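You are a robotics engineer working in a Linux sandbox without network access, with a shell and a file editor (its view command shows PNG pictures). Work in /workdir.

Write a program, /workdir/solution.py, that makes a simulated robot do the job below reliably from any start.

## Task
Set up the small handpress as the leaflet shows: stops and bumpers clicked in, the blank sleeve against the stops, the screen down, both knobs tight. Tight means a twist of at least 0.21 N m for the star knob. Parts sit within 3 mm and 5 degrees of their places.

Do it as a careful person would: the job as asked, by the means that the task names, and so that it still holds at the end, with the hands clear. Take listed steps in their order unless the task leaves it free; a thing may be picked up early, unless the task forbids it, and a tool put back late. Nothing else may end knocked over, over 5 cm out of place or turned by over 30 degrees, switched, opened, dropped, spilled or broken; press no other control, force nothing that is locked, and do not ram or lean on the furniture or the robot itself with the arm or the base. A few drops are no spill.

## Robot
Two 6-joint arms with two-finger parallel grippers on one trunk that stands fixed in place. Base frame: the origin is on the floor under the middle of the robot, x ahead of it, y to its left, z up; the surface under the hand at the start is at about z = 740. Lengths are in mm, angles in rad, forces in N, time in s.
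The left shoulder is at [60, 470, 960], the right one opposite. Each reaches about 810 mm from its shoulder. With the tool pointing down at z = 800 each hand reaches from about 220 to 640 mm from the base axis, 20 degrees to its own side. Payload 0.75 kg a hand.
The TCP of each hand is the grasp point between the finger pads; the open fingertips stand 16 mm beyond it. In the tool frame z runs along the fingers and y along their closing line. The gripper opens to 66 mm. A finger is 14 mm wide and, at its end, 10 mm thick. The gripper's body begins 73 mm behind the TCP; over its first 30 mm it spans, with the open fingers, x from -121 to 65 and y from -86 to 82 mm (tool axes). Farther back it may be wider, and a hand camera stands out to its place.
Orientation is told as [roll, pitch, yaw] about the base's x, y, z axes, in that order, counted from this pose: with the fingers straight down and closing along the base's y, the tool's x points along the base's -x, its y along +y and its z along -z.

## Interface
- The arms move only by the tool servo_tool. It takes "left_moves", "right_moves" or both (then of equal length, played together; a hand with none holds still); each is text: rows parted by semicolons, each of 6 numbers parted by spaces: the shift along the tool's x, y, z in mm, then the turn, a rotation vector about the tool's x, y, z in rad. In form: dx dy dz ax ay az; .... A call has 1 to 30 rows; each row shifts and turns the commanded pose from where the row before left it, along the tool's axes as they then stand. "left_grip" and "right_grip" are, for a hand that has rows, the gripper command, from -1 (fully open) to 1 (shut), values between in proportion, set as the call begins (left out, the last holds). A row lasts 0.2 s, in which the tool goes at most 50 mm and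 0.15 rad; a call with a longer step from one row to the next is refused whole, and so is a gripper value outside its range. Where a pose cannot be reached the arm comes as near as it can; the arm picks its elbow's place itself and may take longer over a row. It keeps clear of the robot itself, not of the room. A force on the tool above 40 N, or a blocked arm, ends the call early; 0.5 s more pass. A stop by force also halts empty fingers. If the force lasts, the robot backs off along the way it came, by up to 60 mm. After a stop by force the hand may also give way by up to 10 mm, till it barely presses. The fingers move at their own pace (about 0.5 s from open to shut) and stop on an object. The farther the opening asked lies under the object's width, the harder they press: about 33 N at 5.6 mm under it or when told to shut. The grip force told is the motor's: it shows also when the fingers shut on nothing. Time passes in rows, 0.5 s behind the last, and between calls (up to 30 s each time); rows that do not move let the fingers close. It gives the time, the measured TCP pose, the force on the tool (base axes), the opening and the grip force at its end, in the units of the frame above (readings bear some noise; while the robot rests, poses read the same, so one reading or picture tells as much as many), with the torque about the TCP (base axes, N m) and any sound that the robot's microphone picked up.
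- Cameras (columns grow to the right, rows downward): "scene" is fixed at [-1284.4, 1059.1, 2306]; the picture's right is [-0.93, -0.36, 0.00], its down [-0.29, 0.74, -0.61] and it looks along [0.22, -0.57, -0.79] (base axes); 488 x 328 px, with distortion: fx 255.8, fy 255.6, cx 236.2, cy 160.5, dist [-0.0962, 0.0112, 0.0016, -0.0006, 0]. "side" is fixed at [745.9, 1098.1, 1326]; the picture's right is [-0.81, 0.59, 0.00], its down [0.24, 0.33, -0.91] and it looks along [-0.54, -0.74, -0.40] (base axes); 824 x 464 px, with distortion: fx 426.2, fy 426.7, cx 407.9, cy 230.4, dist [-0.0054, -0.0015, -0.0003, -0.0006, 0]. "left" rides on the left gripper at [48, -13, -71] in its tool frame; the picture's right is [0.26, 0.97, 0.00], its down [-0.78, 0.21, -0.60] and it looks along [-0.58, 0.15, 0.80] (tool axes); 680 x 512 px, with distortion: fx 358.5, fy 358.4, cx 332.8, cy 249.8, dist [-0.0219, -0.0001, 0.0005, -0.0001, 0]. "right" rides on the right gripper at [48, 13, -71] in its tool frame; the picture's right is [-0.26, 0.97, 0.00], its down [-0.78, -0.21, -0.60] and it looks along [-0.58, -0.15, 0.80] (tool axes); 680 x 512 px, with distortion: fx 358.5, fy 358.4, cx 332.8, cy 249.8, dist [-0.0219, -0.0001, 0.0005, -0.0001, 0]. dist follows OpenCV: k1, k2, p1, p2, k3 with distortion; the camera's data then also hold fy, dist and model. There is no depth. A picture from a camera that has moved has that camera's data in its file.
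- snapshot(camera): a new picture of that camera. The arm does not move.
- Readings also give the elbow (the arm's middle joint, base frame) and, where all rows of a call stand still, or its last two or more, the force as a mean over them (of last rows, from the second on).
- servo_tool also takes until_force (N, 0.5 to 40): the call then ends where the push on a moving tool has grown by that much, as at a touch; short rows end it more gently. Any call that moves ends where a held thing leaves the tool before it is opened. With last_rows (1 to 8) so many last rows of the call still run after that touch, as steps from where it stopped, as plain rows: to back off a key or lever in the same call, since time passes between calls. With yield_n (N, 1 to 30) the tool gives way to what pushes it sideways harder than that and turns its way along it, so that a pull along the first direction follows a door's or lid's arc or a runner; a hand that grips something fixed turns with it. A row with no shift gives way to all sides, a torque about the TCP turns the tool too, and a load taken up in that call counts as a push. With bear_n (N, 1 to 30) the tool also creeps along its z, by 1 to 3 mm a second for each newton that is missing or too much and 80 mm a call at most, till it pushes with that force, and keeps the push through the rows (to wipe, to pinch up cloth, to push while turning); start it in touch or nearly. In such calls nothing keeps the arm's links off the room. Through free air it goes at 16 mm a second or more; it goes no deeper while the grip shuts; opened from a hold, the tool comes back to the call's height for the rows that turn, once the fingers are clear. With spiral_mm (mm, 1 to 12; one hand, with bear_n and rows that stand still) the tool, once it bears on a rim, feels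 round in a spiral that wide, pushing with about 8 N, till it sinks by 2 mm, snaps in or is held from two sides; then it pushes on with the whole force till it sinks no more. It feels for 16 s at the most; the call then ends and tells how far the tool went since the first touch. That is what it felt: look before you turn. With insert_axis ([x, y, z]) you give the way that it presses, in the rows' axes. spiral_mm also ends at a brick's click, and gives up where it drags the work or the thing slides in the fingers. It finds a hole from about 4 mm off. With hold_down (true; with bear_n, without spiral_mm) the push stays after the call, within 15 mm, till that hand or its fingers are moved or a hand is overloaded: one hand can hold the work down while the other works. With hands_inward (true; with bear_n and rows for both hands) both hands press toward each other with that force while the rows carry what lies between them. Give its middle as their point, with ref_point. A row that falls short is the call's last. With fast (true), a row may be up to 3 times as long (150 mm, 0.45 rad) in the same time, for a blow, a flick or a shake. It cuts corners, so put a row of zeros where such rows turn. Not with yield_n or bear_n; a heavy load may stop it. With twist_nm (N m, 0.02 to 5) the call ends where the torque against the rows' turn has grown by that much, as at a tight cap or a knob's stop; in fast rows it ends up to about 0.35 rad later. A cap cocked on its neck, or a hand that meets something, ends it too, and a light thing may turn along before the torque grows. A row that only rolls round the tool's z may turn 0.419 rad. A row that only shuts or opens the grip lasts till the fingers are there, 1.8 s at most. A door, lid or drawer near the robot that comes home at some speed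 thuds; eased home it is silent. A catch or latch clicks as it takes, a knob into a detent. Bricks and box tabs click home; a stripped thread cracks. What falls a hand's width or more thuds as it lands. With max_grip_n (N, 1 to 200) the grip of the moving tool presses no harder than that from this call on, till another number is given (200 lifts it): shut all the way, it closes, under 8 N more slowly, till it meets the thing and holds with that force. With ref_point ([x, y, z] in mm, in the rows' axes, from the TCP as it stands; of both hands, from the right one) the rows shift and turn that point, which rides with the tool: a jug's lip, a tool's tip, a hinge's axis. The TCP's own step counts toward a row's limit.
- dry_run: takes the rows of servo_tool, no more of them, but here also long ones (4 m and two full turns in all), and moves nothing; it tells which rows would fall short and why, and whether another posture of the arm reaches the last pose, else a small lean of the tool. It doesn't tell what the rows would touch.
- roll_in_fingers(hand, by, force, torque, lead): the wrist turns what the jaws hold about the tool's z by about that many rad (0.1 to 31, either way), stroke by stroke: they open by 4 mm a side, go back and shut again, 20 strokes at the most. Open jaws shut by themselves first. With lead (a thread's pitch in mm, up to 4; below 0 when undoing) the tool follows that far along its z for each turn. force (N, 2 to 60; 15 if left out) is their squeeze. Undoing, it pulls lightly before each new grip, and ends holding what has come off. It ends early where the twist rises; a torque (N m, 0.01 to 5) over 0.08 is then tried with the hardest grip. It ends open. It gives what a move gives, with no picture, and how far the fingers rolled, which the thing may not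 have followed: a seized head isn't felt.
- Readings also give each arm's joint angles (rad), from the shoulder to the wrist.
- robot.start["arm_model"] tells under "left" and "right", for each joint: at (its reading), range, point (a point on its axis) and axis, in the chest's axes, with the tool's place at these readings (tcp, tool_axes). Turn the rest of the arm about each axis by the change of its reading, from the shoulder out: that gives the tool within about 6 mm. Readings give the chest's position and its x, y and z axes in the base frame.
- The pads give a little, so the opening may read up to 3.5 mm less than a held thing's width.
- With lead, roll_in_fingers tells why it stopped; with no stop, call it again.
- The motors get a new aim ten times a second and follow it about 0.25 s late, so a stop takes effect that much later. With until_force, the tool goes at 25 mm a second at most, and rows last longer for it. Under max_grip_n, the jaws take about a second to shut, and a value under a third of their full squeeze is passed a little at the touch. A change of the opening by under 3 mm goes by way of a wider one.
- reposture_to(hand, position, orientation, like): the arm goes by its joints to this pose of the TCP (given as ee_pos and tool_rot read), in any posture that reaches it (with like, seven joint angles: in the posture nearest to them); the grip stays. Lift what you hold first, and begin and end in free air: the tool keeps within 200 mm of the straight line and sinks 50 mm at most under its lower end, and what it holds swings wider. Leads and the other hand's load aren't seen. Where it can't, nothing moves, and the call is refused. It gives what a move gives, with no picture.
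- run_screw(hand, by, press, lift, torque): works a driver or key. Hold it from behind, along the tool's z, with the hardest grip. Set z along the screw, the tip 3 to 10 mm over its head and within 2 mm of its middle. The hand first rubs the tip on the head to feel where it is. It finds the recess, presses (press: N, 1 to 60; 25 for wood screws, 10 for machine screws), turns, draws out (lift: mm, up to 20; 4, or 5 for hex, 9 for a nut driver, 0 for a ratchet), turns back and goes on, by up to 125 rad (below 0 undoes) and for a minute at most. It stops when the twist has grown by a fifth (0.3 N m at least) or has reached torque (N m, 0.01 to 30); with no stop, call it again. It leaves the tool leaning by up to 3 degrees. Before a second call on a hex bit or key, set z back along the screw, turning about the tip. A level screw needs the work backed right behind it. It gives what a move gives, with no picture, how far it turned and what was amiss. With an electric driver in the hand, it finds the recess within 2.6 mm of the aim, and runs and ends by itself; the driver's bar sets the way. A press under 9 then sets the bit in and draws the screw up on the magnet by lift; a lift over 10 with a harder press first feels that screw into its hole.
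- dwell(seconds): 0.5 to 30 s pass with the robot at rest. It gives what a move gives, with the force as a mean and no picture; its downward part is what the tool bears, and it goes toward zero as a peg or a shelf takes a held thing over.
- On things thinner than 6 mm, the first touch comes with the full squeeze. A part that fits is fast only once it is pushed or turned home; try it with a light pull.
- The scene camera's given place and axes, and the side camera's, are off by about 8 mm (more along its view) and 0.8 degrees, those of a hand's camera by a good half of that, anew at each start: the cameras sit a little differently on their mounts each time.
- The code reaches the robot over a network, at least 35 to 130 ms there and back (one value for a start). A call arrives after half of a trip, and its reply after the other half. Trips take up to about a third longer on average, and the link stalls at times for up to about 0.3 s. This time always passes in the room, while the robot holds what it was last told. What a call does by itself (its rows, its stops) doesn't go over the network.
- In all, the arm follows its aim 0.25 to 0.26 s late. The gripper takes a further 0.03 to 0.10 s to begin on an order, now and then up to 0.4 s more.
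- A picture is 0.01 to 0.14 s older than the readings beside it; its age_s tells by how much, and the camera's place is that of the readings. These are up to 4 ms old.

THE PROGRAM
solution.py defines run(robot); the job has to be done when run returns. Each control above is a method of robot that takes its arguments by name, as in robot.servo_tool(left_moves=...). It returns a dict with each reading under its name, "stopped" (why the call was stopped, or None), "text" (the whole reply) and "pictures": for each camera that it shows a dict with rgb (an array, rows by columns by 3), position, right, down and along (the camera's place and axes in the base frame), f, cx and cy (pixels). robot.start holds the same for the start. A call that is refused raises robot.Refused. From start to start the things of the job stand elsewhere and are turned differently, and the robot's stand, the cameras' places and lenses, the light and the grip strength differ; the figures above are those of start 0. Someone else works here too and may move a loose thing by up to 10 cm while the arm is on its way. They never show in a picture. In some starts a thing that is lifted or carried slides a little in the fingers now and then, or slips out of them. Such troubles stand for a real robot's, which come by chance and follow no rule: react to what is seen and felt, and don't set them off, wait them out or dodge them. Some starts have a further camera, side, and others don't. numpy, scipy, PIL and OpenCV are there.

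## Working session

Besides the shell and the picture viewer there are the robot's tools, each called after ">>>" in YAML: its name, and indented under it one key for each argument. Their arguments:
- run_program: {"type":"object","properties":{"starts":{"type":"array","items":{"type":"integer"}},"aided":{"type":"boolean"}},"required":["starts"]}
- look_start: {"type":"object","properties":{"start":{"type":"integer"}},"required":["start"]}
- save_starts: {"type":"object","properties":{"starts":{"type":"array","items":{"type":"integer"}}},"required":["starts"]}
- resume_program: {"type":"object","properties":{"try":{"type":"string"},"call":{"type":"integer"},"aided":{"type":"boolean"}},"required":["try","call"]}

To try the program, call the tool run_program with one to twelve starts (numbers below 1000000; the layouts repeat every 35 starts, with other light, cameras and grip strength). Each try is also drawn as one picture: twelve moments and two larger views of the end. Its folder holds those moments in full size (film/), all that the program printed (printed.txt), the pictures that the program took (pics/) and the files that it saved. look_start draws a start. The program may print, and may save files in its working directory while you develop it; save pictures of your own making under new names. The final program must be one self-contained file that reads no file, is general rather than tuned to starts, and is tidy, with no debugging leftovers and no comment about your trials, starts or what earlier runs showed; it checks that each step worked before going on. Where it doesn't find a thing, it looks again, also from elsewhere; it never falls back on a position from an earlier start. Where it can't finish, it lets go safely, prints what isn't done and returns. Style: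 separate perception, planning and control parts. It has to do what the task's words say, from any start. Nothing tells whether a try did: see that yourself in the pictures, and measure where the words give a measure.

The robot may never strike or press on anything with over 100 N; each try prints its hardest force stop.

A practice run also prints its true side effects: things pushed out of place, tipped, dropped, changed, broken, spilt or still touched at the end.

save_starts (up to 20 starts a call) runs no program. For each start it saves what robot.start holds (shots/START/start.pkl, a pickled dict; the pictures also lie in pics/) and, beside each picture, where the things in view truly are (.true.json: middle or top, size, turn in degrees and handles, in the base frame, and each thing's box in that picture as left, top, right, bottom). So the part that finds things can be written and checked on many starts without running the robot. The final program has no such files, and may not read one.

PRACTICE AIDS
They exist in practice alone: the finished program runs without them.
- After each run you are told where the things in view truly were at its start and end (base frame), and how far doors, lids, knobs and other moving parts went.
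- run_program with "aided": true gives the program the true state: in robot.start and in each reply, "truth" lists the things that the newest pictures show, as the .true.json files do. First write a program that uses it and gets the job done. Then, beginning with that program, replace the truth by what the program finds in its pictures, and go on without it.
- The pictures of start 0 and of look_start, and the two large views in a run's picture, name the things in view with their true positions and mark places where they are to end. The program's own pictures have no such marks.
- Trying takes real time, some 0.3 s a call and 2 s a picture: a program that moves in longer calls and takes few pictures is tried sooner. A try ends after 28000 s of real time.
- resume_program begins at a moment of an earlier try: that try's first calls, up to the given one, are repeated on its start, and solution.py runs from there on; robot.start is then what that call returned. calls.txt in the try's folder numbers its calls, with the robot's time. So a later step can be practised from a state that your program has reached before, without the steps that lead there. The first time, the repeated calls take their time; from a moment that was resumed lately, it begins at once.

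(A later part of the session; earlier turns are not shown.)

```bash
cd /workdir; sed -n 283,342p src/40_planning.py; cat src/60_job.py
```

```text
            better = (starts.min(2) < best) & (length * step > least)
            best[better], self.best[better] = starts.min(2)[better], starts.argmin(2)[better]
            self.arcs[better] = length * step
        self.costs = best
        return self

    def hold(self, a, g):
        k = self.best[a, g]
        return Hold(self.arms[a], self.grasps[g], self.poses[k], self.openings[g, k], self.arcs[a, g])

    def cheapest(self):
        """The best hold of all, if there is any."""
        costs = self.costs + [grasp.cost for grasp in self.grasps]
        return self.hold(*np.unravel_index(costs.argmin(), costs.shape)) if np.isfinite(costs.min()) else None


class InHand(Access):
    """The access to a thing that an arm holds already, with the last of the grasps."""

    def __init__(self, arms, grasps, arm):
        self.arms, self.grasps = arms, grasps
        self.costs = np.full((len(arms), len(grasps)), np.inf)
        self.costs[arms.index(arm), -1] = 0.0

    def hold(self, a, g):
        return None


def access_to_take(arms, grasps, poses, ground):
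    for graze in GRAZES:
        takes = Access(arms, grasps, poses, ground, graze)
        if np.isfinite(takes.costs.min()):
            break
    takes.costs += 3 * (graze - GRAZES[0])
    return takes


class Leg:
    """One carry: the hold that takes a thing and the one that leaves it, at a stage or at its seat."""

    def __init__(self, cost, take=None, leave=None, staged=False):
        self.cost, self.take, self.leave, self.staged = cost, take, leave, staged


def cheapest_leg(grasps, takes, leaves, weight=1.0):
    """The best way from one access to another, in one hand or handed over to the other."""
    own = np.array([grasp.cost for grasp in grasps])
    costs = takes.costs + weight * leaves.costs + own
    best = np.unravel_index(costs.argmin(), costs.shape)
    if np.isfinite(costs[best]):
        return Leg(costs[best], takes.hold(*best), leaves.hold(*best))
    givers = getters = [grasp.endwise for grasp in grasps]
    if not any(givers):
        givers = [grasp.below for grasp in grasps]
        getters = [not grasp.below and grasp.width < 40 and abs(grasp.tilt) < 0.62 for grasp in grasps]
    gives = np.where(givers, takes.costs + 3 * own, np.inf)
    gets = np.where(getters, weight * leaves.costs + 3 * own, np.inf)[::-1]
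    giver = (gives.min(1) + gets.min(1)).argmin()
    cost = gives[giver].min() + gets[giver].min() + 3
    if not np.isfinite(cost):


# ----------------------------------------------------------------------------
# The job
# ----------------------------------------------------------------------------

class Job:
    """Goes through the leaflet's steps, and makes up for what goes wrong."""

    ROUNDS = 12     # of acting and checking, for one step
    PULLS = 6       # at the bed, in all

    def __init__(self, robot):
        self.rig, self.scene = Rig(robot), Scene()
        self.mover = Mover(self.rig, self.scene)
        self.scout = Scout(self.rig, self.mover, self.scene)
        self.hands = Hands(self.rig, self.mover, self.scene)
        self.fitter = Fitter(self.rig, self.mover, self.scene, self.scout, self.hands)
        self.part = None    # the thing that the present step is about
        self.done = self.pulls = 0

    @property
    def holder(self):
        return next((arm for arm in self.rig.arms if arm.held), None)

    def pull_bed(self):
        """Draw the bed nearer by its recess, where it lies too far away and there is room."""
        bed, mover = self.scene.bed, self.mover
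        while self.pulls < self.PULLS:
            way = plan_pull(self.rig.arms, bed, mover.ground(*filter(bed.carries, self.scene.things)))
            arm, T = plan_hook(self.rig.arms, bed.pose, mover.ground()) if way >= 8 else (None, None)
            if arm is None:
                return
            self.pulls += 1
            local = inverse(bed.pose) @ T
            mover.park(self.rig.other(arm))
            mover.travel(arm, shifted(T, 50 * Z), FULL_OPENING, rest=1)
            if not (self.scene.refit_bed([self.rig.look(arm)]) or bed.fresh):
                raise Failure("the bed is not where it was")
            T = bed.pose @ local
            mover.line(arm, mover.swung(arm, T, FINGERTIP, 22), opening=0, rest=2)
            self.rig.settle(arm, mover.swung(arm, T, FINGERTIP, 12), tolerance=1.5, tries=3)
            mover.lower(arm, FINGERTIP, arm.tool[2, 3] - T[2, 3], 1.0, wiggle=0)
            log("  hook", twist_between(T, arm.tool)[:3])
            came = np.zeros(3)
            if arm.tool[2, 3] < T[2, 3] + 3:
                came = mover.drag(arm, -(way + HOOK_GAP + 1) * X)
            else:
                arm.shunned.append(arm.q)
            mover.line(arm, shifted(arm.tool, 3 * X))
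            mover.rise(arm, 30)
            shift = min(came[0] + HOOK_GAP, 0) * X
            self.scout.locate(bed, [shifted(bed.pose, share * shift) for share in (1, 0.75, 0.5, 0)])
            log("pulled", way, came, bed.place - bed.home)

    def check_tray(self, tray, known):
        """Find the tray anew, since it may have been pushed along with all on it, but for one thing that is known."""
        T = known.pose
        with contextlib.suppress(Failure):
            self.scout.locate(tray, [tray.pose])
        known.pose = T

    def slide_tray(self, tray, shift):
        """Draw the tray along by one of its blocks, with all that lies on it."""
        hold = Access(self.rig.arms, grasps_for(TRAY), [tray.pose], self.mover.ground(tray)).cheapest()
        if hold is None:
            raise Failure("the tray cannot be grasped")
        self.hands.reach_for(tray, hold)
        self.mover.grip(hold.arm, 0)
        came = self.mover.drag(hold.arm, shift)
        self.scene.put(tray, shifted(tray.pose, came))
        self.hands.release(hold.arm, hold.opening)
        self.scout.locate(tray, [tray.pose, shifted(tray.pose, -came * [1, 1, 0])])
        log("tray", shift, came, tray.place - tray.home)

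    def return_tray(self, tray):
        """Slide the tray back, where it had to be drawn far from its place."""
        for _ in range(4):
            if gap(tray.pose, pose(tray.home)) < LEEWAY + 3:
                return
            self.scout.locate(tray, [tray.pose])
            back = (tray.home - tray.place) * [1, 1, 0]
            way = min(free_way(tray, unit(back), self.mover.ground(tray)), np.linalg.norm(back) - 15)
            if way < 5:
                break
            try:
                self.slide_tray(tray, way * unit(back))
            except Failure:
                self.clear_hands()
        if gap(tray.pose, pose(tray.home)) > LEEWAY + 6:
            raise Failure("it cannot be slid there")

    def make_room(self, thing):
        """Move a thing that cannot be grasped as it lies, or the tray: by the surest means that there is."""
        arms, scene = self.rig.arms, self.scene
        if thing.kind is SLEEVE and (shift := plan_wipe(arms, thing, self.mover.ground(thing))) is not None:
            self.hands.wipe(thing, shift)
            return scene.put(thing, shifted(thing.pose, shift))
        aside = plan_move_aside(arms, thing, scene.bed.pose, self.mover.ground(thing))
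        log("  aside", aside.cost)
        if aside.take:
            self.hands.pick(thing, aside.take)
            return self.hands.set_down(aside.leave)
        for tray in scene.all(TRAY):
            self.check_tray(tray, thing)
            shift = plan_tray_shift(arms, thing, tray, scene.things, scene.table)
            if shift is not None:
                return self.slide_tray(tray, shift)
        self.hands.push(thing)

    def choose(self, kind, seat, detour):
        """The first leg of the way to a seat, for the part at hand or else for the easiest thing of a kind."""
        things = [self.part] if self.part else self.scene.loose(kind)
        legs = [plan_leg(self.rig.arms, thing, self.scene.bed.pose, seat, self.mover.ground(thing), detour)
                for thing in things]
        self.part, leg = min(zip(things, legs), key=lambda pair: pair[1].cost)
        return leg

    def fetch(self, kind, seat):
        """Get a thing into a hand so that it can be fitted to a seat. Returns the hold for that."""
        detour = 2.0
        for _ in range(14):
            leg, holder = self.choose(kind, seat, detour), self.holder
            log("leg", kind.name, self.part.place, "%.1f" % leg.cost, "held" if holder else "", "staged" * leg.staged, "t %.0f" % self.rig.reply["t"])
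            if not np.isfinite(leg.cost) and holder:
                self.hands.put_back(holder)
                self.scout.locate(self.part, [self.part.pose])
            elif not np.isfinite(leg.cost):
                if self.part.fresh:
                    self.make_room(self.part)
                self.scout.locate(self.part, [self.part.pose])
            elif holder is None:
                self.hands.pick(self.part, leg.take)
            elif leg.leave.arm is not holder:
                self.hands.hand_over(holder, leg.leave)
            elif leg.staged:
                self.hands.set_down(leg.leave)
                detour += 3
            else:
                return leg.leave
        raise Failure(f"the {kind.name} cannot be grasped so that it fits")

    def recover(self, setbacks):
        """Get the hands clear and find out how things stand. After every second setback, begin anew with the part."""
        for arm in sorted(self.rig.arms, key=lambda arm: bool(arm.held)):
            self.hands.clear(arm)
        self.scout.locate(self.scene.bed, [self.scene.bed.pose])
        if self.holder and setbacks % 2 == 0 and self.part.kind is not SQUEEGEE:
            self.hands.put_back(self.holder)
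        if self.part and not self.holder:
            self.scout.locate(self.part, [self.part.pose])
            for tray in self.scene.all(TRAY):
                if tray.carries(self.part) and setbacks % 2 == 0:
                    self.check_tray(tray, self.part)

    def step(self, kind, seat):
        """Fit a thing of a kind to a seat, and see that it sits."""
        self.part, self.scene.bed.fresh = None, False
        setbacks, trouble = 0, None
        for _ in range(self.ROUNDS):
            try:
                if trouble:
                    self.recover(setbacks)
                    trouble = None
                if self.part and not self.holder and self.fitter.finish(self.part, seat):
                    return self.scene.settle(self.part, seat)
                if self.scene.loose(SCREEN) and not self.holder:
                    self.pull_bed()
                self.fitter.place(self.fetch(kind, seat))
            except TROUBLES as failure:
                log("SETBACK", repr(failure), "t %.0f" % self.rig.reply["t"], self.rig.robot.n, "" if isinstance(failure, Failure) else traceback.format_exc())
                setbacks, trouble = setbacks + 1, failure
        raise Failure(trouble or f"the {kind.name} does not come to sit")

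    def clear_hands(self):
        """Put down what a hand still holds, and take both hands clear."""
        for arm in self.rig.arms:
            with contextlib.suppress(*TROUBLES):
                if arm.held:
                    self.hands.clear(arm)
                if arm.held:
                    self.hands.put_back(arm)
            with contextlib.suppress(*TROUBLES):
                self.hands.clear(arm)

    def stand_down(self):
        self.clear_hands()
        try:
            for tray in self.scene.all(TRAY):
                self.return_tray(tray)
        except TROUBLES as failure:
            print(f"The tray is not back in its place: {failure}.")
        self.clear_hands()

    def run(self):
        try:
            self.scout.explore()
            for kind, seat in LEAFLET[self.done:]:
                log_step(self)
                self.step(kind, seat)
                self.done += 1
        except TROUBLES as failure:
            print(f"Stopped: {failure}. Not fitted:", ", ".join(kind.name for kind, _ in LEAFLET[self.done:]))
        else:
            print("The press is set up.")
        self.stand_down()


def run(robot):
    Job(robot).run()
```

```bash
cd /workdir; cat src/54_hands.py; cat src/33_find.py
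```

```text
# ----------------------------------------------------------------------------
# Control: taking things and letting them go
# ----------------------------------------------------------------------------

class Hands:
    """Takes, carries and leaves things, guided by the hands' cameras."""

    def __init__(self, rig, mover, scene):
        self.rig, self.mover, self.scene = rig, mover, scene

    def reach_for(self, thing, hold):
        """Bring the open fingers round a thing, looking at it on the way. Returns their grasp on it."""
        arm, mover, grasp = hold.arm, self.mover, hold.grasp.on_twin(inverse(thing.pose) @ hold.pose)
        mover.park(self.rig.other(arm))
        mover.travel(arm, mover.hover(arm, hold.tool, 75, hold.opening), hold.opening, rest=1)
        views, before, least = [self.rig.look(arm)], thing.pose, 0.2 if thing.fresh else 0.65 * thing.kind.sure
        score = self.scene.refit_resting(thing, views)
        if score > 0.7 * least:
            mover.line(arm, arm.eye.tool(mover.above(arm, thing.pose @ grasp.tool, 25)), 20, rest=1)
            views.append(self.rig.look(arm))
            self.scene.refit_resting(thing, views)
            score = confirmation(thing.shape, thing.pose, views[1:], self.scene.others(thing))
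        log("  reach", thing.kind.name, arm.name, "tilt %.0f" % (grasp.tilt / DEG), hold.opening, twist_between(before, thing.pose) * [1, 1, 1, 57, 57, 57], "%.2f" % score)
        if score < least or gap(before, thing.pose) > 8 + 6 * thing.fresh:
            thing.pose = before
            raise Failure(f"the {thing.kind.name} is not where it was")
        thing.fresh = False
        T = thing.pose @ grasp.tool
        low = mover.ground(thing).headroom(carry(T, finger_points(hold.opening)))
        T = shifted(T, np.clip(0.6 - low, 0, 1.5) * Z)
        mover.line(arm, shifted(T, 10 * Z))
        self.rig.settle(arm, shifted(T, 10 * Z), tolerance=1.5, tries=2)
        mover.line(arm, T, 6)
        self.rig.settle(arm, T, tolerance=1.0, tries=3)
        if thing.kind is SLEEVE and low < 1.5:      # too thin to be caught unless the fingertips touch down
            mover.lower(arm, FINGERTIP, 2.0, 0.5, wiggle=0)
        return grasp

    def close_on(self, arm, thing, grasp):
        """Shut the fingers on a thing, which they centre and square between them."""
        opening = arm.opening
        self.mover.grip(arm, 0, thing.kind.squeeze)
        if not -5 - 8 * grasp.rough < arm.opening - grasp.width < 2.5 + 5 * grasp.rough:
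            log("  missed", arm.opening, grasp.width)
            arm.shunned.append(arm.q)
            self.mover.grip(arm, opening)
            raise Failure(f"the fingers missed the {thing.kind.name}")
        G = inverse(arm.tool) @ thing.pose
        G = shifted(G, -Y * carry(G, carry(grasp.tool, FINGERTIP))[1])
        if not grasp.rough:
            G = turned(G, np.cross(G[:3, :3] @ grasp.tool[:3, 1], Y), FINGERTIP)
        arm.held, arm.grasp, arm.style, arm.source = thing, G, grasp, None

    def pick(self, thing, hold):
        arm = hold.arm
        self.close_on(arm, thing, self.reach_for(thing, hold))
        arm.source = thing.pose
        self.mover.rise(arm, 30, 8, rest=1)
        self.inspect(arm, self.rig.look(arm))

    def put_back(self, arm):
        """Put the held thing down, so as to begin anew with it."""
        mover = self.mover
        T = plan_set_aside(arm, self.scene.bed.pose, mover.ground(arm.held))
        log("  put back", T[:3, 3])
        mover.park(self.rig.other(arm))
        mover.travel(arm, arm.eye.tool(mover.above(arm, T, 25)))
        mover.line(arm, shifted(T, 8 * Z))
        self.rig.settle(arm, shifted(T, 8 * Z), tolerance=1.5, tries=2)
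        mover.line(arm, T, 4)
        self.release(arm, arm.opening + 10)

    def inspect(self, arm, view):
        """Find in the hand's own picture how it holds its thing."""
        G, score = fit_in_hand(arm.held.kind, arm.grasp, view, arm.style.rough)
        log("  inhand", twist_between(arm.grasp, G) * [1, 1, 1, 57, 57, 57], "%.2f" % score, "open", arm.opening)
        if arm.held.kind is JAW and (other_way := reversed_jaw(G, view)) is not None:
            log("  jaw reversed")
            G, score, arm.style = other_way, 1.0, arm.style.on_twin(JAW_REVERSED)
            arm.source = None if arm.source is None else arm.source @ JAW_REVERSED
        if score > 0.2:
            arm.grasp, arm.held.pose = G, arm.tool @ G

    def release(self, arm, opening, height=35):
        arm.held = None
        self.mover.grip(arm, opening)
        self.mover.rise(arm, height)

    def withdraw(self, arm):
        """Draw the open fingers straight back, and park the hand."""
        self.mover.line(arm, arm.tool @ pose(-25 * Z), 6)
        self.mover.line(arm, arm.tool @ pose(-85 * Z), 30)
        self.mover.park(arm)

    def clear(self, arm):
        """Bring a hand out of whatever it has got into, and park it. It keeps only what comes along freely."""
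        mover = self.mover
        self.rig.sync(arm)
        with contextlib.suppress(Failure):
            if arm.held:
                mover.grip(arm, 0, arm.held.kind.squeeze)
        if not arm.held and arm.squeeze > 4 and arm.opening > 4:
            mover.grip(arm, arm.opening + 12)
        if arm.tool[2, 3] < self.scene.table + 125:
            try:
                mover.rise(arm, 25, 6)
            except Failure:
                arm.held = None
                mover.grip(arm, arm.opening + 8)
                mover.run(arm, [arm.q - SHOULDER * angle for angle in (0.02, 0.05, 0.09)])
        mover.park(arm)

    def set_down(self, hold):
        """Put the held thing down on a stage."""
        arm, mover = hold.arm, self.mover
        thing, local = arm.held, inverse(self.scene.bed.pose) @ hold.pose
        mover.travel(arm, shifted(hold.pose, 25 * Z) @ inverse(arm.grasp), rest=1)
        self.aim(arm)
        goal = self.scene.bed.pose @ local
        T, point = goal @ inverse(arm.grasp), arm.grasp[:3, 3]
        mover.line(arm, mover.swung(arm, T, point, 8))
        self.rig.settle(arm, mover.swung(arm, T, point, 6), point, tolerance=1.0, tries=3)
        mover.lower(arm, point, thing.place[2] - goal[2, 3], 1.5, wiggle=0)
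        log("  set", twist_between(goal, thing.pose) * [1, 1, 1, 57, 57, 57])
        self.release(arm, hold.opening)
        thing.pose = nudged(goal, twist_between(goal, thing.pose) * [1, 1, 0, 0, 0, 1])

    def aim(self, arm, wary=True):
        """Find the held thing and the bed in one picture, so that the errors of the camera's pose cancel."""
        view = self.rig.look(arm)
        self.inspect(arm, view)
        if not self.scene.refit_bed([view]) and wary and not self.scene.bed.fresh:
            raise Failure("the bed is not where it was")
        return view

    def meet(self, giver, hold, twin):
        """Bring the other hand's open fingers round the thing that a hand holds out, looking at it on the way."""
        thing, taker, mover, views = giver.held, hold.arm, self.mover, []

        def goal(back):
            return thing.pose @ twin @ hold.grasp.tool @ pose(-back * Z)

        mover.travel(taker, goal(110), min(hold.grasp.width + 20, FULL_OPENING))
        for back in (60, 22):
            mover.line(taker, goal(back), 20, rest=1)
            views.append(self.rig.look(taker))
            self.scene.refit(thing, views, (3, 3, 3, 0.04, 0.04, 0.04))
            log("  meet", twist_between(giver.tool @ giver.grasp, thing.pose) * [1, 1, 1, 57, 57, 57])
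            giver.grasp = inverse(giver.tool) @ thing.pose
        mover.line(taker, goal(8), 6)
        self.rig.settle(taker, goal(8), tolerance=1.2, tries=3)
        mover.line(taker, goal(0), 4)
        self.rig.settle(taker, goal(0), tolerance=0.8, tries=3)

    def hand_over(self, giver, hold):
        """Pass the held thing to the other hand."""
        thing, taker = giver.held, hold.arm
        meeting, twin = plan_meeting(giver, taker, thing.kind, hold.grasp)
        self.mover.travel(giver, meeting @ inverse(giver.grasp), rest=1)
        self.inspect(giver, self.rig.look(giver))
        try:
            self.meet(giver, hold, twin)
            self.close_on(taker, thing, hold.grasp.on_twin(twin))
        except Failure:
            self.withdraw(taker)
            raise
        giver.held = None
        self.mover.grip(giver, giver.opening + 8)
        self.withdraw(giver)
        self.inspect(taker, self.rig.look(taker))

    def push(self, thing):
        """Push a thing that cannot be grasped to a freer place."""
        mover = self.mover
        arm, T, shift = plan_push(self.rig.arms, thing, mover.ground(thing))
        log("  push", thing.kind.name, shift)
        mover.park(self.rig.other(arm))
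        mover.travel(arm, arm.eye.tool(mover.above(arm, T, 30)), 0)
        self.rig.settle(arm, arm.eye.tool(mover.above(arm, T, 22)), tolerance=1.5, tries=3)
        mover.line(arm, T, 6)
        self.rig.settle(arm, T, tolerance=1.2, tries=2)
        mover.line(arm, shifted(T, shift), 3)
        mover.line(arm, shifted(T, shift - 4 * unit(shift)))
        mover.rise(arm, 30)
        thing.pose = shifted(thing.pose, shift - 3 * unit(shift))

    def wipe(self, thing, shift):
        """Slide a flat thing along under the fingertips."""
        arm, _ = self.touch(thing, thing.place + 3 * Z, 3)
        start, length = arm.tool, np.linalg.norm(shift)
        poses = [shifted(start, share * shift) for share in (*np.linspace(0, 1, int(length / 8) + 4)[1:], 1)]
        self.mover.bear(arm, poses, 2.5 * unit(shift) - 3 * Z, FINGERTIP)
        log("   slid", shift, arm.tool[:3, 3] - start[:3, 3])
        self.mover.rise(arm, 25)

    def touch(self, thing, spot, force):
        """Press on a spot of a thing with the shut fingertips. Returns the arm, and how high over it they stay."""
        mover = self.mover
        arm, T = plan_touch(self.rig.arms, spot, mover.ground(thing))
        mover.park(self.rig.other(arm))
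        mover.travel(arm, mover.swung(arm, T, FINGERTIP, 22), 0)
        mover.line(arm, mover.swung(arm, T, FINGERTIP, 8))
        self.rig.settle(arm, mover.swung(arm, T, FINGERTIP, 6), tolerance=1.2, tries=3)
        mover.lower(arm, FINGERTIP, arm.tool[2, 3] - T[2, 3], force, wiggle=0)
        return arm, arm.tool[2, 3] - T[2, 3]
# ----------------------------------------------------------------------------
# Perception: searching for things
# ----------------------------------------------------------------------------

def tones(rgb):
    """Lightness, redness and yellowness of colours."""
    r, g, b = np.moveaxis(np.log(rgb.astype(np.float32) + 10), -1, 0)
    return np.stack([g, r - g, g - b], -1)


class Relief:
    """Top views of a part of the table at many heights; an edge stands out in the one at its own height."""

    CELL, RISE = 1.5, 3.0
    UNIT = np.float32(4096)     # the pictures' tones are kept as whole numbers

    def __init__(self, views, low, high, tall=()):
        """The tall things are left out of the pictures, since they may hide others."""
        self.views, self.corner = views, np.array(low[:2], float)
        self.size = tuple(((np.array(high[:2]) - self.corner) / self.CELL).astype(int))
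        self.pictures = [cv2.undistort((self.UNIT * np.dstack([tones(view.rgb), view.beside(tall) > 0]))
                                       .astype(np.int16), view.K, view.dist) for view in views]
        self.spots = np.moveaxis(np.indices(self.size), 0, -1) * self.CELL + self.corner
        self.layers = {}

    def layer(self, k):
        """Per cell of the k-th top view: the edge that runs there, as a doubled angle, and the tones."""
        if k not in self.layers:
            z, edges, sums = k * self.RISE, np.zeros(self.size, np.complex64), np.zeros((*self.size, 4), np.float32)
            for view, picture in zip(self.views, self.pictures):
                height = view.origin[2] - z
                seen = (view.on_plane(BORDER, z).clip(view.origin - 2 * height, view.origin + 2 * height)[:, :2]
                        - self.corner) / self.CELL
                low, high = np.clip([seen.min(0), seen.max(0)], 0, self.size).astype(int)
                if np.any(high - low < 8):
                    continue
                origin = np.r_[self.corner + low * self.CELL, z] - view.origin
                to_pixels = view.K @ view.pose[:3, :3].T @ np.c_[self.CELL * Y, self.CELL * X, origin]
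                top = cv2.warpPerspective(picture, to_pixels, tuple((high - low)[::-1].tolist()),
                                          flags=cv2.INTER_LINEAR | cv2.WARP_INVERSE_MAP) / self.UNIT
                x, y = (origin[a] + self.CELL * np.arange(high[a] - low[a], dtype=np.float32) for a in (0, 1))
                steep = np.maximum(1 - (x[:, None] ** 2 + y ** 2) / np.float32(2 * height) ** 2, 0)
                weight = steep * (cv2.erode(top[..., 3], np.ones((3, 3), np.uint8)) > 0.99)
                slope = cv2.Sobel(top[..., :3], -1, 0, 1) + 1j * cv2.Sobel(top[..., :3], -1, 1, 0)
                edge = np.sum(slope ** 2, -1)
                window = np.s_[low[0]:high[0], low[1]:high[1]]
                edges[window] += weight * edge / (np.abs(edge) + 0.2)
                sums[window] += weight[..., None] * top
            pairs = (edges / (sums[..., 3] + 0.3)).view(np.float32).reshape(*self.size, 2)
            coarse = cv2.pyrDown(sums[..., :3] / (sums[..., 3:] + 1e-6))
            self.layers[k] = pairs.astype(np.float16), coarse.astype(np.float16)
        return self.layers[k]

    def edges(self, k, blur, heights):
        """The k-th top view's edges, blurred, but none where the given heights reach up to it."""
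        pairs = self.layer(k)[0].astype(np.float32) * (heights < k * self.RISE)[..., None]
        return cv2.GaussianBlur(pairs, (0, 0), blur / self.CELL).view(np.complex64).ravel()

    def tones(self, z):
        coarse = self.layer(round(z / self.RISE))[1].astype(np.float32)
        return cv2.GaussianBlur(cv2.pyrUp(coarse, dstsize=self.size[::-1]), (0, 0), 1.4)

    def match(self, points, tangents, cells, edges):
        """How well an outline lies on the top views' edges, for each of some cells as its origin.

        Its four sides and its middle count for themselves, so that one long edge does not pass for all of it.
        """
        sides, counts = np.zeros((5, len(cells)), np.complex64), np.zeros((5, 1), np.float32)
        inner = 0.3 * np.linalg.norm(points[:, :2], axis=1).max()
        for (x, y, z), (u, v, _) in zip(points.tolist(), tangents.tolist()):
            moved = cells + (round(x / self.CELL) * self.size[1] + round(y / self.CELL))
            side = 4 if np.hypot(x, y) < inner < 10 else 2 + (y > 0) if abs(u) > abs(v) else int(x > 0)
            sides[side] += edges(round(z / self.RISE)).take(moved, mode="clip") * complex(v, u) ** 2
            counts[side] += 1
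        used = counts[:, 0] > 1
        return np.exp(np.log(np.maximum(sides.real[used] / counts[used], 0) + 0.03).mean(0))

    def guesses(self, kind, ground, tone, rises, count):
        """Likely poses of a kind of thing that rests at one of some heights over the table, a few for each place."""
        corners, core = kind.shape.corners(), kind.shape.solids[0].corners.mean(0)
        radius = np.linalg.norm(corners[:, :2], axis=1).max()
        blur, stride = (1.6, 2) if radius < 40 else (3.0, 3)
        heights, near = ground.heights(self.spots, 2), np.ones([int(min(radius, 70)) | 1] * 2, np.uint8)
        lowest, highest = cv2.erode(heights, near), cv2.dilate(heights, near)
        blanked = heights + min(np.ptp(corners[:, 2]) - 6, 3)
        edges, found = functools.cache(lambda k: self.edges(k, blur, blanked)), []
        for rise, tilt in itertools.product(rises, kind.rests):
            z, rest = ground.table + rise, pose(R=rot(Y * tilt))
            rest = shifted(rest, (z - carry(rest, corners)[:, 2].min()) * Z - carry(rest, core) * [1, 1, 0])
            middle, chosen = carry(rest, core)[2], np.zeros(self.size, bool)
            chosen[::stride, ::stride] = True
            if len(rises) > 1:
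                chosen &= (lowest < z + 2) & (highest > z - 4) & (heights < middle + 4)
            if kind.colour and chosen.any():
                chosen &= kind.colour(*np.moveaxis(self.tones(middle) - tone, -1, 0))
            if radius < 40 and chosen.any():
                busy = np.abs(edges(round(middle / self.RISE))).reshape(self.size)
                chosen &= cv2.blur(busy, (int(1.8 * radius),) * 2) > 0.04
            if not chosen.any():
                continue
            cells, spots, outline = np.flatnonzero(chosen), self.spots[chosen], kind.shape.from_above(rest)
            span = 2 * np.pi / ((kind.fold or 6) if abs(np.sin(tilt)) < 0.01 else 1)
            for yaw in np.linspace(0, span, int(span * radius / (5 * blur)) + 2)[1:]:
                scores = self.match(*(part @ rot(-Z * yaw) for part in outline), cells, edges)
                for _ in range(count):
                    x, y = spots[scores.argmax()]
                    found.append((scores.max(), np.array([x, y]), level(x, y, 0, yaw) @ rest))
                    scores[(np.abs(spots[:, 0] - x) < 12) & (np.abs(spots[:, 1] - y) < 12)] = -1
        groups = []
        for _, spot, T in sorted(found, key=lambda guess: -guess[0]):
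            group = next((poses for centre, poses in groups if np.abs(spot - centre).max() < 12), None)
            if group is None and len(groups) < count:
                groups.append((spot, [T]))
            elif group and len(group) < 6 and not any(kind.alike(T, other) for other in group):
                group.append(T)
        return [poses for _, poses in groups]


def judge(kind, T, views, things):
    """Fit a guess to the views, at its own tilt unless another is clearly better. Returns the merit and the pose."""
    corners = carry(T, kind.shape.corners())
    views = [view for view in views if view.shows(corners).any()]
    others = [(thing.shape, thing.pose) for thing in things if gap(thing.pose, T) < 320]
    if not views:
        return 0.0, T
    small, fits = np.ptp(corners, axis=0).max() < 70, []
    for tilt, penalty in ((0.002, 0.0), (0.2 if small else 0.03, 0.04)):
        T = fit_shape(kind.shape, T, views, (3, 3, 2, tilt, tilt, 0.2 if small else 0.03), others,
                      (5, 3, 2, 2) if small or fits else (9, 6, 4, 2, 2))
        column = carry(T, kind.shape.solids[0].corners.mean(0)) + np.outer(np.arange(0, 15 if small else 0.5, 0.9), Z)
        buried = sum(any(shape.distance(carry(inverse(S), column + aside)).min() < 0 for shape, S in others)
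                     for aside in raised(circle(4, count=4), 0)) > 2
        fits.append((0.0 if buried else confirmation(kind.shape, T, views, others) - penalty, T))
        if fits[0][0] < 0.2:
            break
    merit, T = best_fit(fits)
    if kind in (STOP, BUMPER) and merit > 0.4 and T[2, 2] > 0.95:
        # The head looks the same either way up, so the pose that explains more edges wins.
        flipped = judge(kind, T @ pose(kind.shape.corners()[:, 2].max() * Z, rot(X * np.pi)), views, things)
        return max((merit, T), flipped, key=lambda fit: agreement(kind.shape, fit[1], views, others)[1] * fit[0] ** 1.5)
    return merit, T


def candidates(kind, relief, things, ground, tone, rises, count, hints):
    """Merits and poses of the likeliest finds of a kind of thing among those that are known, the surest first."""
    finds = [judge(kind, T, relief.views, things) for T in hints]
    for poses in relief.guesses(kind, ground, tone, rises, count + 2 + 2 * (kind.colour is None)):
        if len(kind.rests) == 1 and kind.fold == 1:
            poses = [poses[0], poses[0] @ level(0, 0, 0, np.pi)]
        fits = [judge(kind, T, relief.views, things) for T in poses[:2]]
        if best_fit(fits)[0] > 0.3:
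            fits += [judge(kind, T, relief.views, things) for T in poses[2:]]
        finds.append(best_fit(fits))
    best, apart = [], 0.8 * np.ptp(kind.shape.corners(), axis=0)[:2].min()
    for merit, T in sorted(finds, key=lambda find: -find[0]):
        if all(gap(T, other) > apart for _, other in best):
            best.append((merit, T))
    log("  search", kind.name, *["%.2f %s t%.0f y%.0f" % (m, T[:3, 3].round(), tilt_of(T) / DEG, yaw_of(T) / DEG) for m, T in best[:count + 1]])
    return best[:count]


def search(kind, relief, things, ground, tone, rises, count=1, hints=()):
    """The poses of up to so many things of a kind that are found for sure."""
    return [T for merit, T in candidates(kind, relief, things, ground, tone, rises, count, hints) if merit > kind.sure]
```

```bash
cd /workdir; cat src/35_scene.py src/53_scout.py; cat exp/drop.py
```

```text
# ----------------------------------------------------------------------------
# Perception: the things on the table
# ----------------------------------------------------------------------------

def fit_in_hand(kind, G, view, rough):
    """The pose of a held thing in the tool's frame, starting from G, and how well the hand's picture confirms it.

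    The picture hardly tells a shift along its line of sight; that is inferred where the thing has slid downward.
    """
    own = view.in_tool_frame()
    sight, pivot = unit(FINGERTIP - own.origin), 0.05 if kind.fold else 0.01

    def fitted(start, slack, reaches, penalty):
        T = fit_shape(kind.shape, start, [own], slack, (), reaches, sight)
        return agreement(kind.shape, T, [own])[0] - penalty, T

    first = fitted(G, (2, 2, 2, 0.1, 0.1, 0.2) if rough else (2, 0.3, 2, 0.01, pivot, 0.02), (10, 6, 4, 2, 2), 0.0)
    if first[0] > 0.55 and gap(first[1], G) < 1.5:
        return first[::-1]
    across = unit(np.cross(Y, sight))
    merit, T = best_fit([first] + [
        fitted(shifted(turned(G, angle * Y, FINGERTIP - 4 * Z), way * across), (2, 0.3, 2, 0.01, 0.1, 0.02), (8, 4, 2),
               0.06 + 0.08 * abs(angle) + 0.004 * abs(way))
        for angle in (0, -0.07, 0.07, -0.15, 0.15, -0.35, 0.35, -0.6, 0.6) for way in (0, -3, 3, -6, 6, -10, 10)])
    down, shift = -view.tool[2, :3], (carry(T @ inverse(G), FINGERTIP) - FINGERTIP) @ across
    slip = shift * (down @ across) / ((down @ across) ** 2 + 0.05)
    if abs(shift) > 1.5 and slip > 2.5:
        merit, T = fitted(shifted(T, min(slip, 7) * (down @ sight) * sight), (2, 0.3, 2, 0.01, 0.05, 0.02), (4, 2), 0)
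    return T, merit


def reversed_jaw(G, view):
    """The pose of a held jaw if the hand's picture shows it the other way round than at G, else None."""
    own = view.in_tool_frame()
    T = fit_shape(JAW.shape, G @ JAW_REVERSED, [own], (1, 0.3, 1, 0.01, 0.02, 0.02), (), (4, 2, 2),
                  unit(FINGERTIP - own.origin))
    before, after = (agreement(JAW.shape, S, [own])[0] for S in (G, T))
    return T if after > max(before + 0.09, 0.55) else None


class Scene:
    """What is known of the things on the table."""

    def __init__(self):
        self.things = []
        self.bed = None
        self.table, self.tone = TABLE, None     # the table's height, and the middle tones of all on it

    def find_bed(self, relief):
        """Make a first find of the bed. Returns its pose."""
        self.tone = np.median(relief.tones(TABLE + 10).reshape(-1, 3), 0)
        poses = search(BED, relief, [], Ground([], TABLE), self.tone, [0])
        if not poses:
            raise Failure("the bed of the press is not to be seen")
        return level(*poses[0][:3, 3], yaw_of(poses[0]))

    def set_bed(self, T):
        self.bed, self.table = Thing(BED, T), T[2, 3] - BED_HEIGHT
        self.things[:] = [self.bed]

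    def take_stock(self, relief, anywhere=False):
        """Seek the things that are not known yet. Returns the kinds of which some are still missing."""
        for kind, count, rises in STOCK:
            count -= len(self.all(kind))
            if count:
                hints = [other.pose @ T for sought, known, T in HINTS if sought is kind for other in self.all(known)]
                rises = ANY_HEIGHT if anywhere and max(rises) else rises
                ground = Ground(self.things, self.table)
                poses = search(kind, relief, self.things, ground, self.tone, rises, count, hints)
                self.things += [Thing(kind, T) for T in poses]
        return [kind for kind, count, _ in STOCK if len(self.all(kind)) < count]

    def apart_from(self, thing):
        """All things but one, and but those that ride on it."""
        return [other for other in self.things
                if other is not thing and (thing is not self.bed or other.seat is None)]

    def put(self, thing, T):
        """Note where a thing is; the bed and the tray take along what lies on them."""
        if thing is self.bed:
            self.move_bed(level(*T[:3, 3], yaw_of(T)))
        elif thing.kind is TRAY:
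            change = level(*T[:2, 3], thing.place[2], yaw_of(T)) @ inverse(thing.pose)
            for other in list(filter(thing.carries, self.things)):
                other.pose = change @ other.pose
        else:
            thing.pose = T

    def looks(self, thing):
        """The kind of a thing; the bed's takes in the parts that are fitted to it."""
        if thing is not self.bed:
            return thing.kind
        fitted = [(other.shape, other.seat) for other in self.things if other.seat is not None]
        return Kind(BED.name, assembly([(BED.shape, np.eye(4)), *fitted]), sure=BED.sure)

    def recognise(self, thing, views, hints):
        """The best of some guesses at where a thing is: its merit and its pose."""
        kind = self.looks(thing)
        if kind is KNOB:
            hints = [T @ level(0, 0, 0, yaw * DEG) for T in hints for yaw in (0, 20, 40)]
        merit, T = best_fit(judge(kind, T, views, self.apart_from(thing)) for T in hints)
        log("  recognise", thing.kind.name, "%.2f" % merit, twist_between(hints[0], T) * [1, 1, 1, 57, 57, 57])
        return merit, T

    def seek(self, thing, views, low, high, hints):
        """The best find of a thing between two corners on the table: its merit and its pose."""
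        kind, known = self.looks(thing), self.apart_from(thing)
        relief = Relief(views, np.maximum(low, WORKSPACE[0]), np.minimum(high, WORKSPACE[1]),
                        [other for other in known if other.kind is SQUEEGEE])
        rises = [0] if thing.kind in (BED, TRAY, BOARD) else ANY_HEIGHT
        return best_fit(candidates(kind, relief, known, Ground(known, self.table), self.tone, rises, 1, hints))

    def all(self, kind):
        return [thing for thing in self.things if thing.kind is kind]

    def loose(self, kind):
        return [thing for thing in self.all(kind) if thing.seat is None]

    def others(self, thing, *without):
        """The shapes that may hide a thing."""
        return [(other.shape, other.pose) for other in self.things
                if other not in (thing, *without) and gap(other.pose, thing.pose) < 320]

    def refit(self, thing, views, slack, reaches=(10, 6, 4, 2, 2)):
        """Move a thing onto its edges in some views. Returns how well it then agrees with them."""
        others = self.others(thing)
        thing.pose = fit_shape(thing.shape, thing.pose, views, slack, others, reaches)
        return agreement(thing.shape, thing.pose, views, others)[0]

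    def refit_resting(self, thing, views):
        """Refit a thing that can only have slid or turned on what it lies on. Returns how well it is confirmed."""
        smooth = thing.kind in (STOP, BUMPER) and abs(thing.pose[2, 2]) > 0.98
        self.refit(thing, views, (3, 3, 0.15, 0.003, 0.003, 0.001 if smooth else 0.06))
        return confirmation(thing.shape, thing.pose, views, self.others(thing))

    def move_bed(self, T):
        self.bed.pose = T
        for thing in self.things:
            if thing.seat is not None:
                thing.pose = T @ thing.seat

    def landmarks(self):
        """The bed and what is firm on it as one shape, and the shapes that may hide it."""
        firm = [thing for thing in self.things if thing.seat is not None and thing.kind in FIRM]
        return (assembly([(BED.shape, np.eye(4)), *((FIRM[thing.kind], thing.seat) for thing in firm)]),
                self.others(self.bed, *firm))

    def refit_bed(self, views):
        """Find the bed anew in some views, since it slides rather easily. Returns False if they speak against it."""
        bed, (shape, others) = self.bed, self.landmarks()
        start = level(*bed.place[:2], self.table + BED_HEIGHT, yaw_of(bed.pose))
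        slack = 2.5, 2.5, 0.7, 0.002, 0.002, 0.017

        def fitted(x, y):
            T = fit_shape(shape, shifted(start, (x, y, 0)), views, slack, others, (8, 5, 3, 2))
            return agreement(shape, T, views, others)[0] - 0.004 * gap(T, start), T

        score, T = fitted(0, 0)
        if score < 0.65:
            score, T = best_fit([(score, T), *itertools.starmap(fitted, circle(3.5, count=4))])
        log("  bed", twist_between(bed.pose, T) * [1, 1, 1, 57, 57, 57], "%.2f" % score)
        if score > 0.4:
            self.move_bed(T)
        return score > 0.4 or agreement(shape, bed.pose, views, others)[1] < 80

    def anchor(self, view):
        """Correct the pose of a view, so that it shows the bed just where that is taken to be."""
        bed, (shape, others) = self.bed, self.landmarks()
        seen = fit_shape(shape, bed.pose, [view], (1, 1, 1, 0.003, 0.003, 0.004), others, (4, 2, 2))
        log("   anchor", twist_between(bed.pose, seen) * [1, 1, 1, 57, 57, 57])
        view.pose = bed.pose @ inverse(seen) @ view.pose

    def find_stud(self, near, views):
        """The foot of the free part of a stud, going by the jaw that sits on it, and how well the views agree."""
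        jaw = min(self.all(JAW), key=lambda thing: gap(thing.pose, near))
        others = [pair for pair in self.others(jaw) if pair[0] is not BED.shape]
        fits = [fit_shape(JAW_ON_STUD, shifted(jaw.pose, (x, y, 0)), views, (3, 3, 0.05, 0.005, 0.005, 0.06), others,
                          (10, 6, 4, 2, 2)) for x, y in ((0, 0), *circle(3.5, count=6))]
        score, T = best_fit((agreement(JAW_ON_STUD, T, views, others)[0], T) for T in fits)
        log("   stud", twist_between(jaw.pose, T) * [1, 1, 1, 57, 57, 57], "%.2f" % score)
        return carry(T, 8 * Z), score

    def skew(self, jaw, views):
        """How far a fitted jaw is turned on its stud, as far as some views tell."""
        others = self.others(jaw)
        fits = [fit_shape(jaw.shape, jaw.pose @ level(0, 0, 0, yaw * DEG), views, (2, 2, 0.5, 0.01, 0.01, 0.1), others,
                          (5, 3, 2, 2)) for yaw in (-4, 0, 4)]
        score, T = best_fit((agreement(jaw.shape, T, views, others)[0], T) for T in fits)
        log("   skew", twist_between(jaw.pose, T) * [1, 1, 1, 57, 57, 57], "%.2f" % score)
        return twist_between(jaw.pose, T)[5] * (score > 0.4)

    def miss(self, thing, seat):
        """The twist from a seat to a thing's pose, along the bed's axes."""
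        local = inverse(self.bed.pose) @ thing.pose
        twist = min((twist_between(seat, twin) for twin in thing.kind.twins(local)), key=lambda t: t[3:] @ t[3:])
        return twist * [1, 1, 1, 1, 1, bool(thing.kind.fold)]

    def settle(self, thing, seat):
        """Note a thing as fitted to the bed."""
        thing.seat, thing.pose = seat, self.bed.pose @ seat


# ----------------------------------------------------------------------------
# Control: looking for things
# ----------------------------------------------------------------------------

class Scout:
    """Takes the hands' cameras where they show what is wanted."""

    # Joint angles of either arm from which, taken together, the middle and the sides of the table show several times.
    MIDDLE = np.array([(0.68, 0.3, 1.39, 0.41, 1.45, 0.61), (0.68, 0.35, 1.57, 0.39, 0.89, 1.43),
                       (-0.05, 0.51, 1.22, 0.62, 1.43, 1.24), (0.14, 0.52, 1.08, 0.33, 1.93, 0.36),
                       (0.68, 0.6, 0.99, -0.58, 1.71, -0.51), (0.8, 0.25, 1.65, -0.63, 0.85, -1.57),
                       (0.22, 0.11, 1.76, -0.51, 1.48, -1.45), (0.35, -0.1, 1.95, -0.3, 1.35, 0.2)])
    SIDES = np.array([(-0.38, 0.34, 1.42, 0.09, 1.87, -0.72), (-0.33, 0.66, 0.98, 0.58, 1.94, 0.81)])

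    def __init__(self, rig, mover, scene):
        self.rig, self.mover, self.scene = rig, mover, scene
        self.tours = 0

    def survey(self, postures, variant):
        """Pictures from some postures; each variant takes them from somewhat other places."""
        rig, views = self.rig, []
        arms = [arm for arm in rig.arms if not arm.held]
        for q in postures + np.array([-0.1, 0, 0, 0, 0, 0.5]) * (0, 1, 0.5, 1.5)[variant % 4]:
            paths = {arm: rig.sweep(arm, within_span(arm, q)) for arm in arms}
            rig.follow(paths, dict.fromkeys(arms, FULL_OPENING), rest=2)
            views += [rig.look(arm) for arm in arms]
        return views

    def calibrate(self, views):
        """Find the arms' true poses and the bed together."""
        for arm in self.rig.arms:
            arm.eye.reset()
            arm.eye.seat([view for view in views if view.eye is arm.eye])
        bundle = Bundle(views, TABLE + 15)
        bundle.adjust([20, 12, 8, 5, 3, 2, 1, 0.7, 0.5])
        if not bundle.error < 0.6:
            raise Failure("the pictures do not agree on the arms' true poses")
        guess = self.scene.find_bed(Relief(views, *WORKSPACE))
        self.scene.set_bed(bundle.adjust([1.5, 1, 0.7, 0.5, 0.5], BED.shape, guess))
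        log("cal", len(bundle.spots), "%.2f" % bundle.error, self.scene.bed.place, yaw_of(self.scene.bed.pose) / DEG)

    def calibrate_from(self, postures, views):
        """Add pictures from some postures to a list, till they serve for the calibration."""
        for variant in range(3):
            views += self.survey(postures, variant)
            with contextlib.suppress(*TROUBLES):
                return self.calibrate(views)
        raise Failure("the pictures do not show the bed and the arms' true poses")

    def explore(self):
        """Get to know the arms and all that lies on the table."""
        views = []
        self.calibrate_from(self.MIDDLE, views)
        for arm in self.rig.arms:
            arm.span = max(SPAN + arm.side * self.scene.bed.place[1], arm.span)
        self.calibrate_from(self.SIDES, views)
        missing = self.scene.take_stock(Relief(views, *WORKSPACE))
        for look_again in (self.peer, self.tour, self.tour):
            if set(missing) - {TRAY, BOARD} and (views := look_again()):
                missing = self.scene.take_stock(Relief(views, *WORKSPACE, self.scene.all(SQUEEGEE)), anywhere=True)
        missing = [kind.name for kind in missing if kind not in (TRAY, BOARD)]
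        if missing:
            raise Failure("not found: " + ", ".join(missing))

    def observe(self, arm, spot, distance=240, elevation=55, swing=0):
        """Take a picture of a spot; None if the camera cannot get there. Angles are in degrees."""
        T = plan_view(arm, spot, distance, elevation * DEG, swing * DEG, self.mover.ground(), self.rig.other(arm).tool)
        if T is None:
            return None
        try:
            self.mover.travel(arm, T, FULL_OPENING, rest=1)
        except Failure:
            log("  no view", traceback.format_exc()[-120:])
            return None
        return self.rig.look(arm)

    def look_round(self, spot, distance, angles):
        """Pictures of a spot from some elevations and swings, by the nearest free hand."""
        def remoteness(arm):
            return np.linalg.norm(arm.chain.shoulder - spot) + 0.3 * np.linalg.norm(arm.tool[:3, 3] - spot)

        views = []
        for arm in sorted((arm for arm in self.rig.arms if not arm.held), key=remoteness):
            if len(views) < 2:
                self.mover.park(self.rig.other(arm))
                views += filter(None, (self.observe(arm, spot, distance, *pair) for pair in angles))
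        if not views:
            raise Failure("no camera can get a view")
        return views

    def locate(self, thing, hints):
        """Find a thing anew: at one of some poses, else near the first of them, else anywhere. Returns the views."""
        scene, bed = self.scene, self.scene.bed
        radius = np.linalg.norm(thing.shape.corners(), axis=1).max()
        spot = np.r_[hints[0][:2, 3], min(hints[0][2, 3], scene.table + 70)]
        views = self.look_round(spot, 190 + 0.7 * min(radius, 160), ((58, -28), (58, 28)))
        if thing is not bed and bed.carries(thing) and not scene.refit_bed(views):
            self.locate(bed, [bed.pose])
        merit, T = scene.recognise(thing, views, hints)
        if merit < thing.kind.sure:
            views += self.look_round(spot, 300, ((50, 55), (78, 0), (50, -55)))
            merit, T = scene.seek(thing, views, spot[:2] - radius - 135, spot[:2] + radius + 135, hints)
        if merit < thing.kind.sure:
            merit, T = best_fit([(merit, T), scene.seek(thing, self.tour(), *WORKSPACE, hints)])
        if merit < 0.8 * thing.kind.sure:
            raise Failure(f"the {thing.kind.name} is not to be found")
        scene.put(thing, T)
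        if thing is bed:
            scene.refit_bed(views)
        thing.fresh = True
        return views

    def peer(self):
        """Pictures of the tray's surroundings from above and from the sides, where the small parts may be hidden."""
        corners = raised(rectangle(-150, 170, -80, 80), 0)
        return [view for tray in self.scene.all(TRAY) for spot in carry(tray.pose, corners)
                for view in self.look_round(spot, 250, ((72, 0), (55, 45), (55, -45)))]

    def tour(self):
        for arm in self.rig.arms:
            self.mover.park(arm)
        self.tours += 1
        return self.survey(np.r_[self.MIDDLE, self.SIDES], self.tours)
TESTS=[(SLEEVE,[(20,-152),(10,-124),(0,-60),(-10,-250)]),(PLATEN,[(0,158),(0,117),(0,55)]),(SCREEN,[(0,215),(0,110)])]
def run(robot):
    J=Job(_Proxy(robot)); _J[0]=J; J.scout.explore(); bed=J.scene.bed; J.pull_bed()
    for kind,spots in TESTS:
        seat=next(s for k,s in LEAFLET if k is kind); J.part=None; trouble=None
        for spot in spots+[None]:
            ok=False
            for n in range(4):
                try:
                    if trouble: J.recover(2*n+1)
                    hold=J.fetch(kind,seat); ok=True; break
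                except TROUBLES as f: log('SETBACK',repr(f),J.rig.robot.n); trouble=f
            log('TEST',kind.name,'FETCHED' if ok else 'GAVEUP',J.rig.robot.n,'t %.0f'%J.rig.reply['t'],'next',spot)
            if not ok: J.clear_hands(); break
            arm=hold.arm; thing=arm.held
            try:
                if spot is None: J.hands.put_back(arm); J.clear_hands(); break
                goal=shifted(hold.pose,np.r_[bed.place[:2]+spot-hold.pose[:2,3],0])
                pts=np.r_[carry(goal,thing.shape.edges[:,0]),carry(goal@inverse(arm.grasp),finger_points(66))]
                goal=shifted(goal,(8-J.mover.ground(thing).headroom(pts,2))*Z)
                J.mover.travel(arm,goal@inverse(arm.grasp),rest=1)
            except TROUBLES as f: log('carry failed',repr(f))
            arm.held=None; J.mover.grip(arm,66); trouble=True
```

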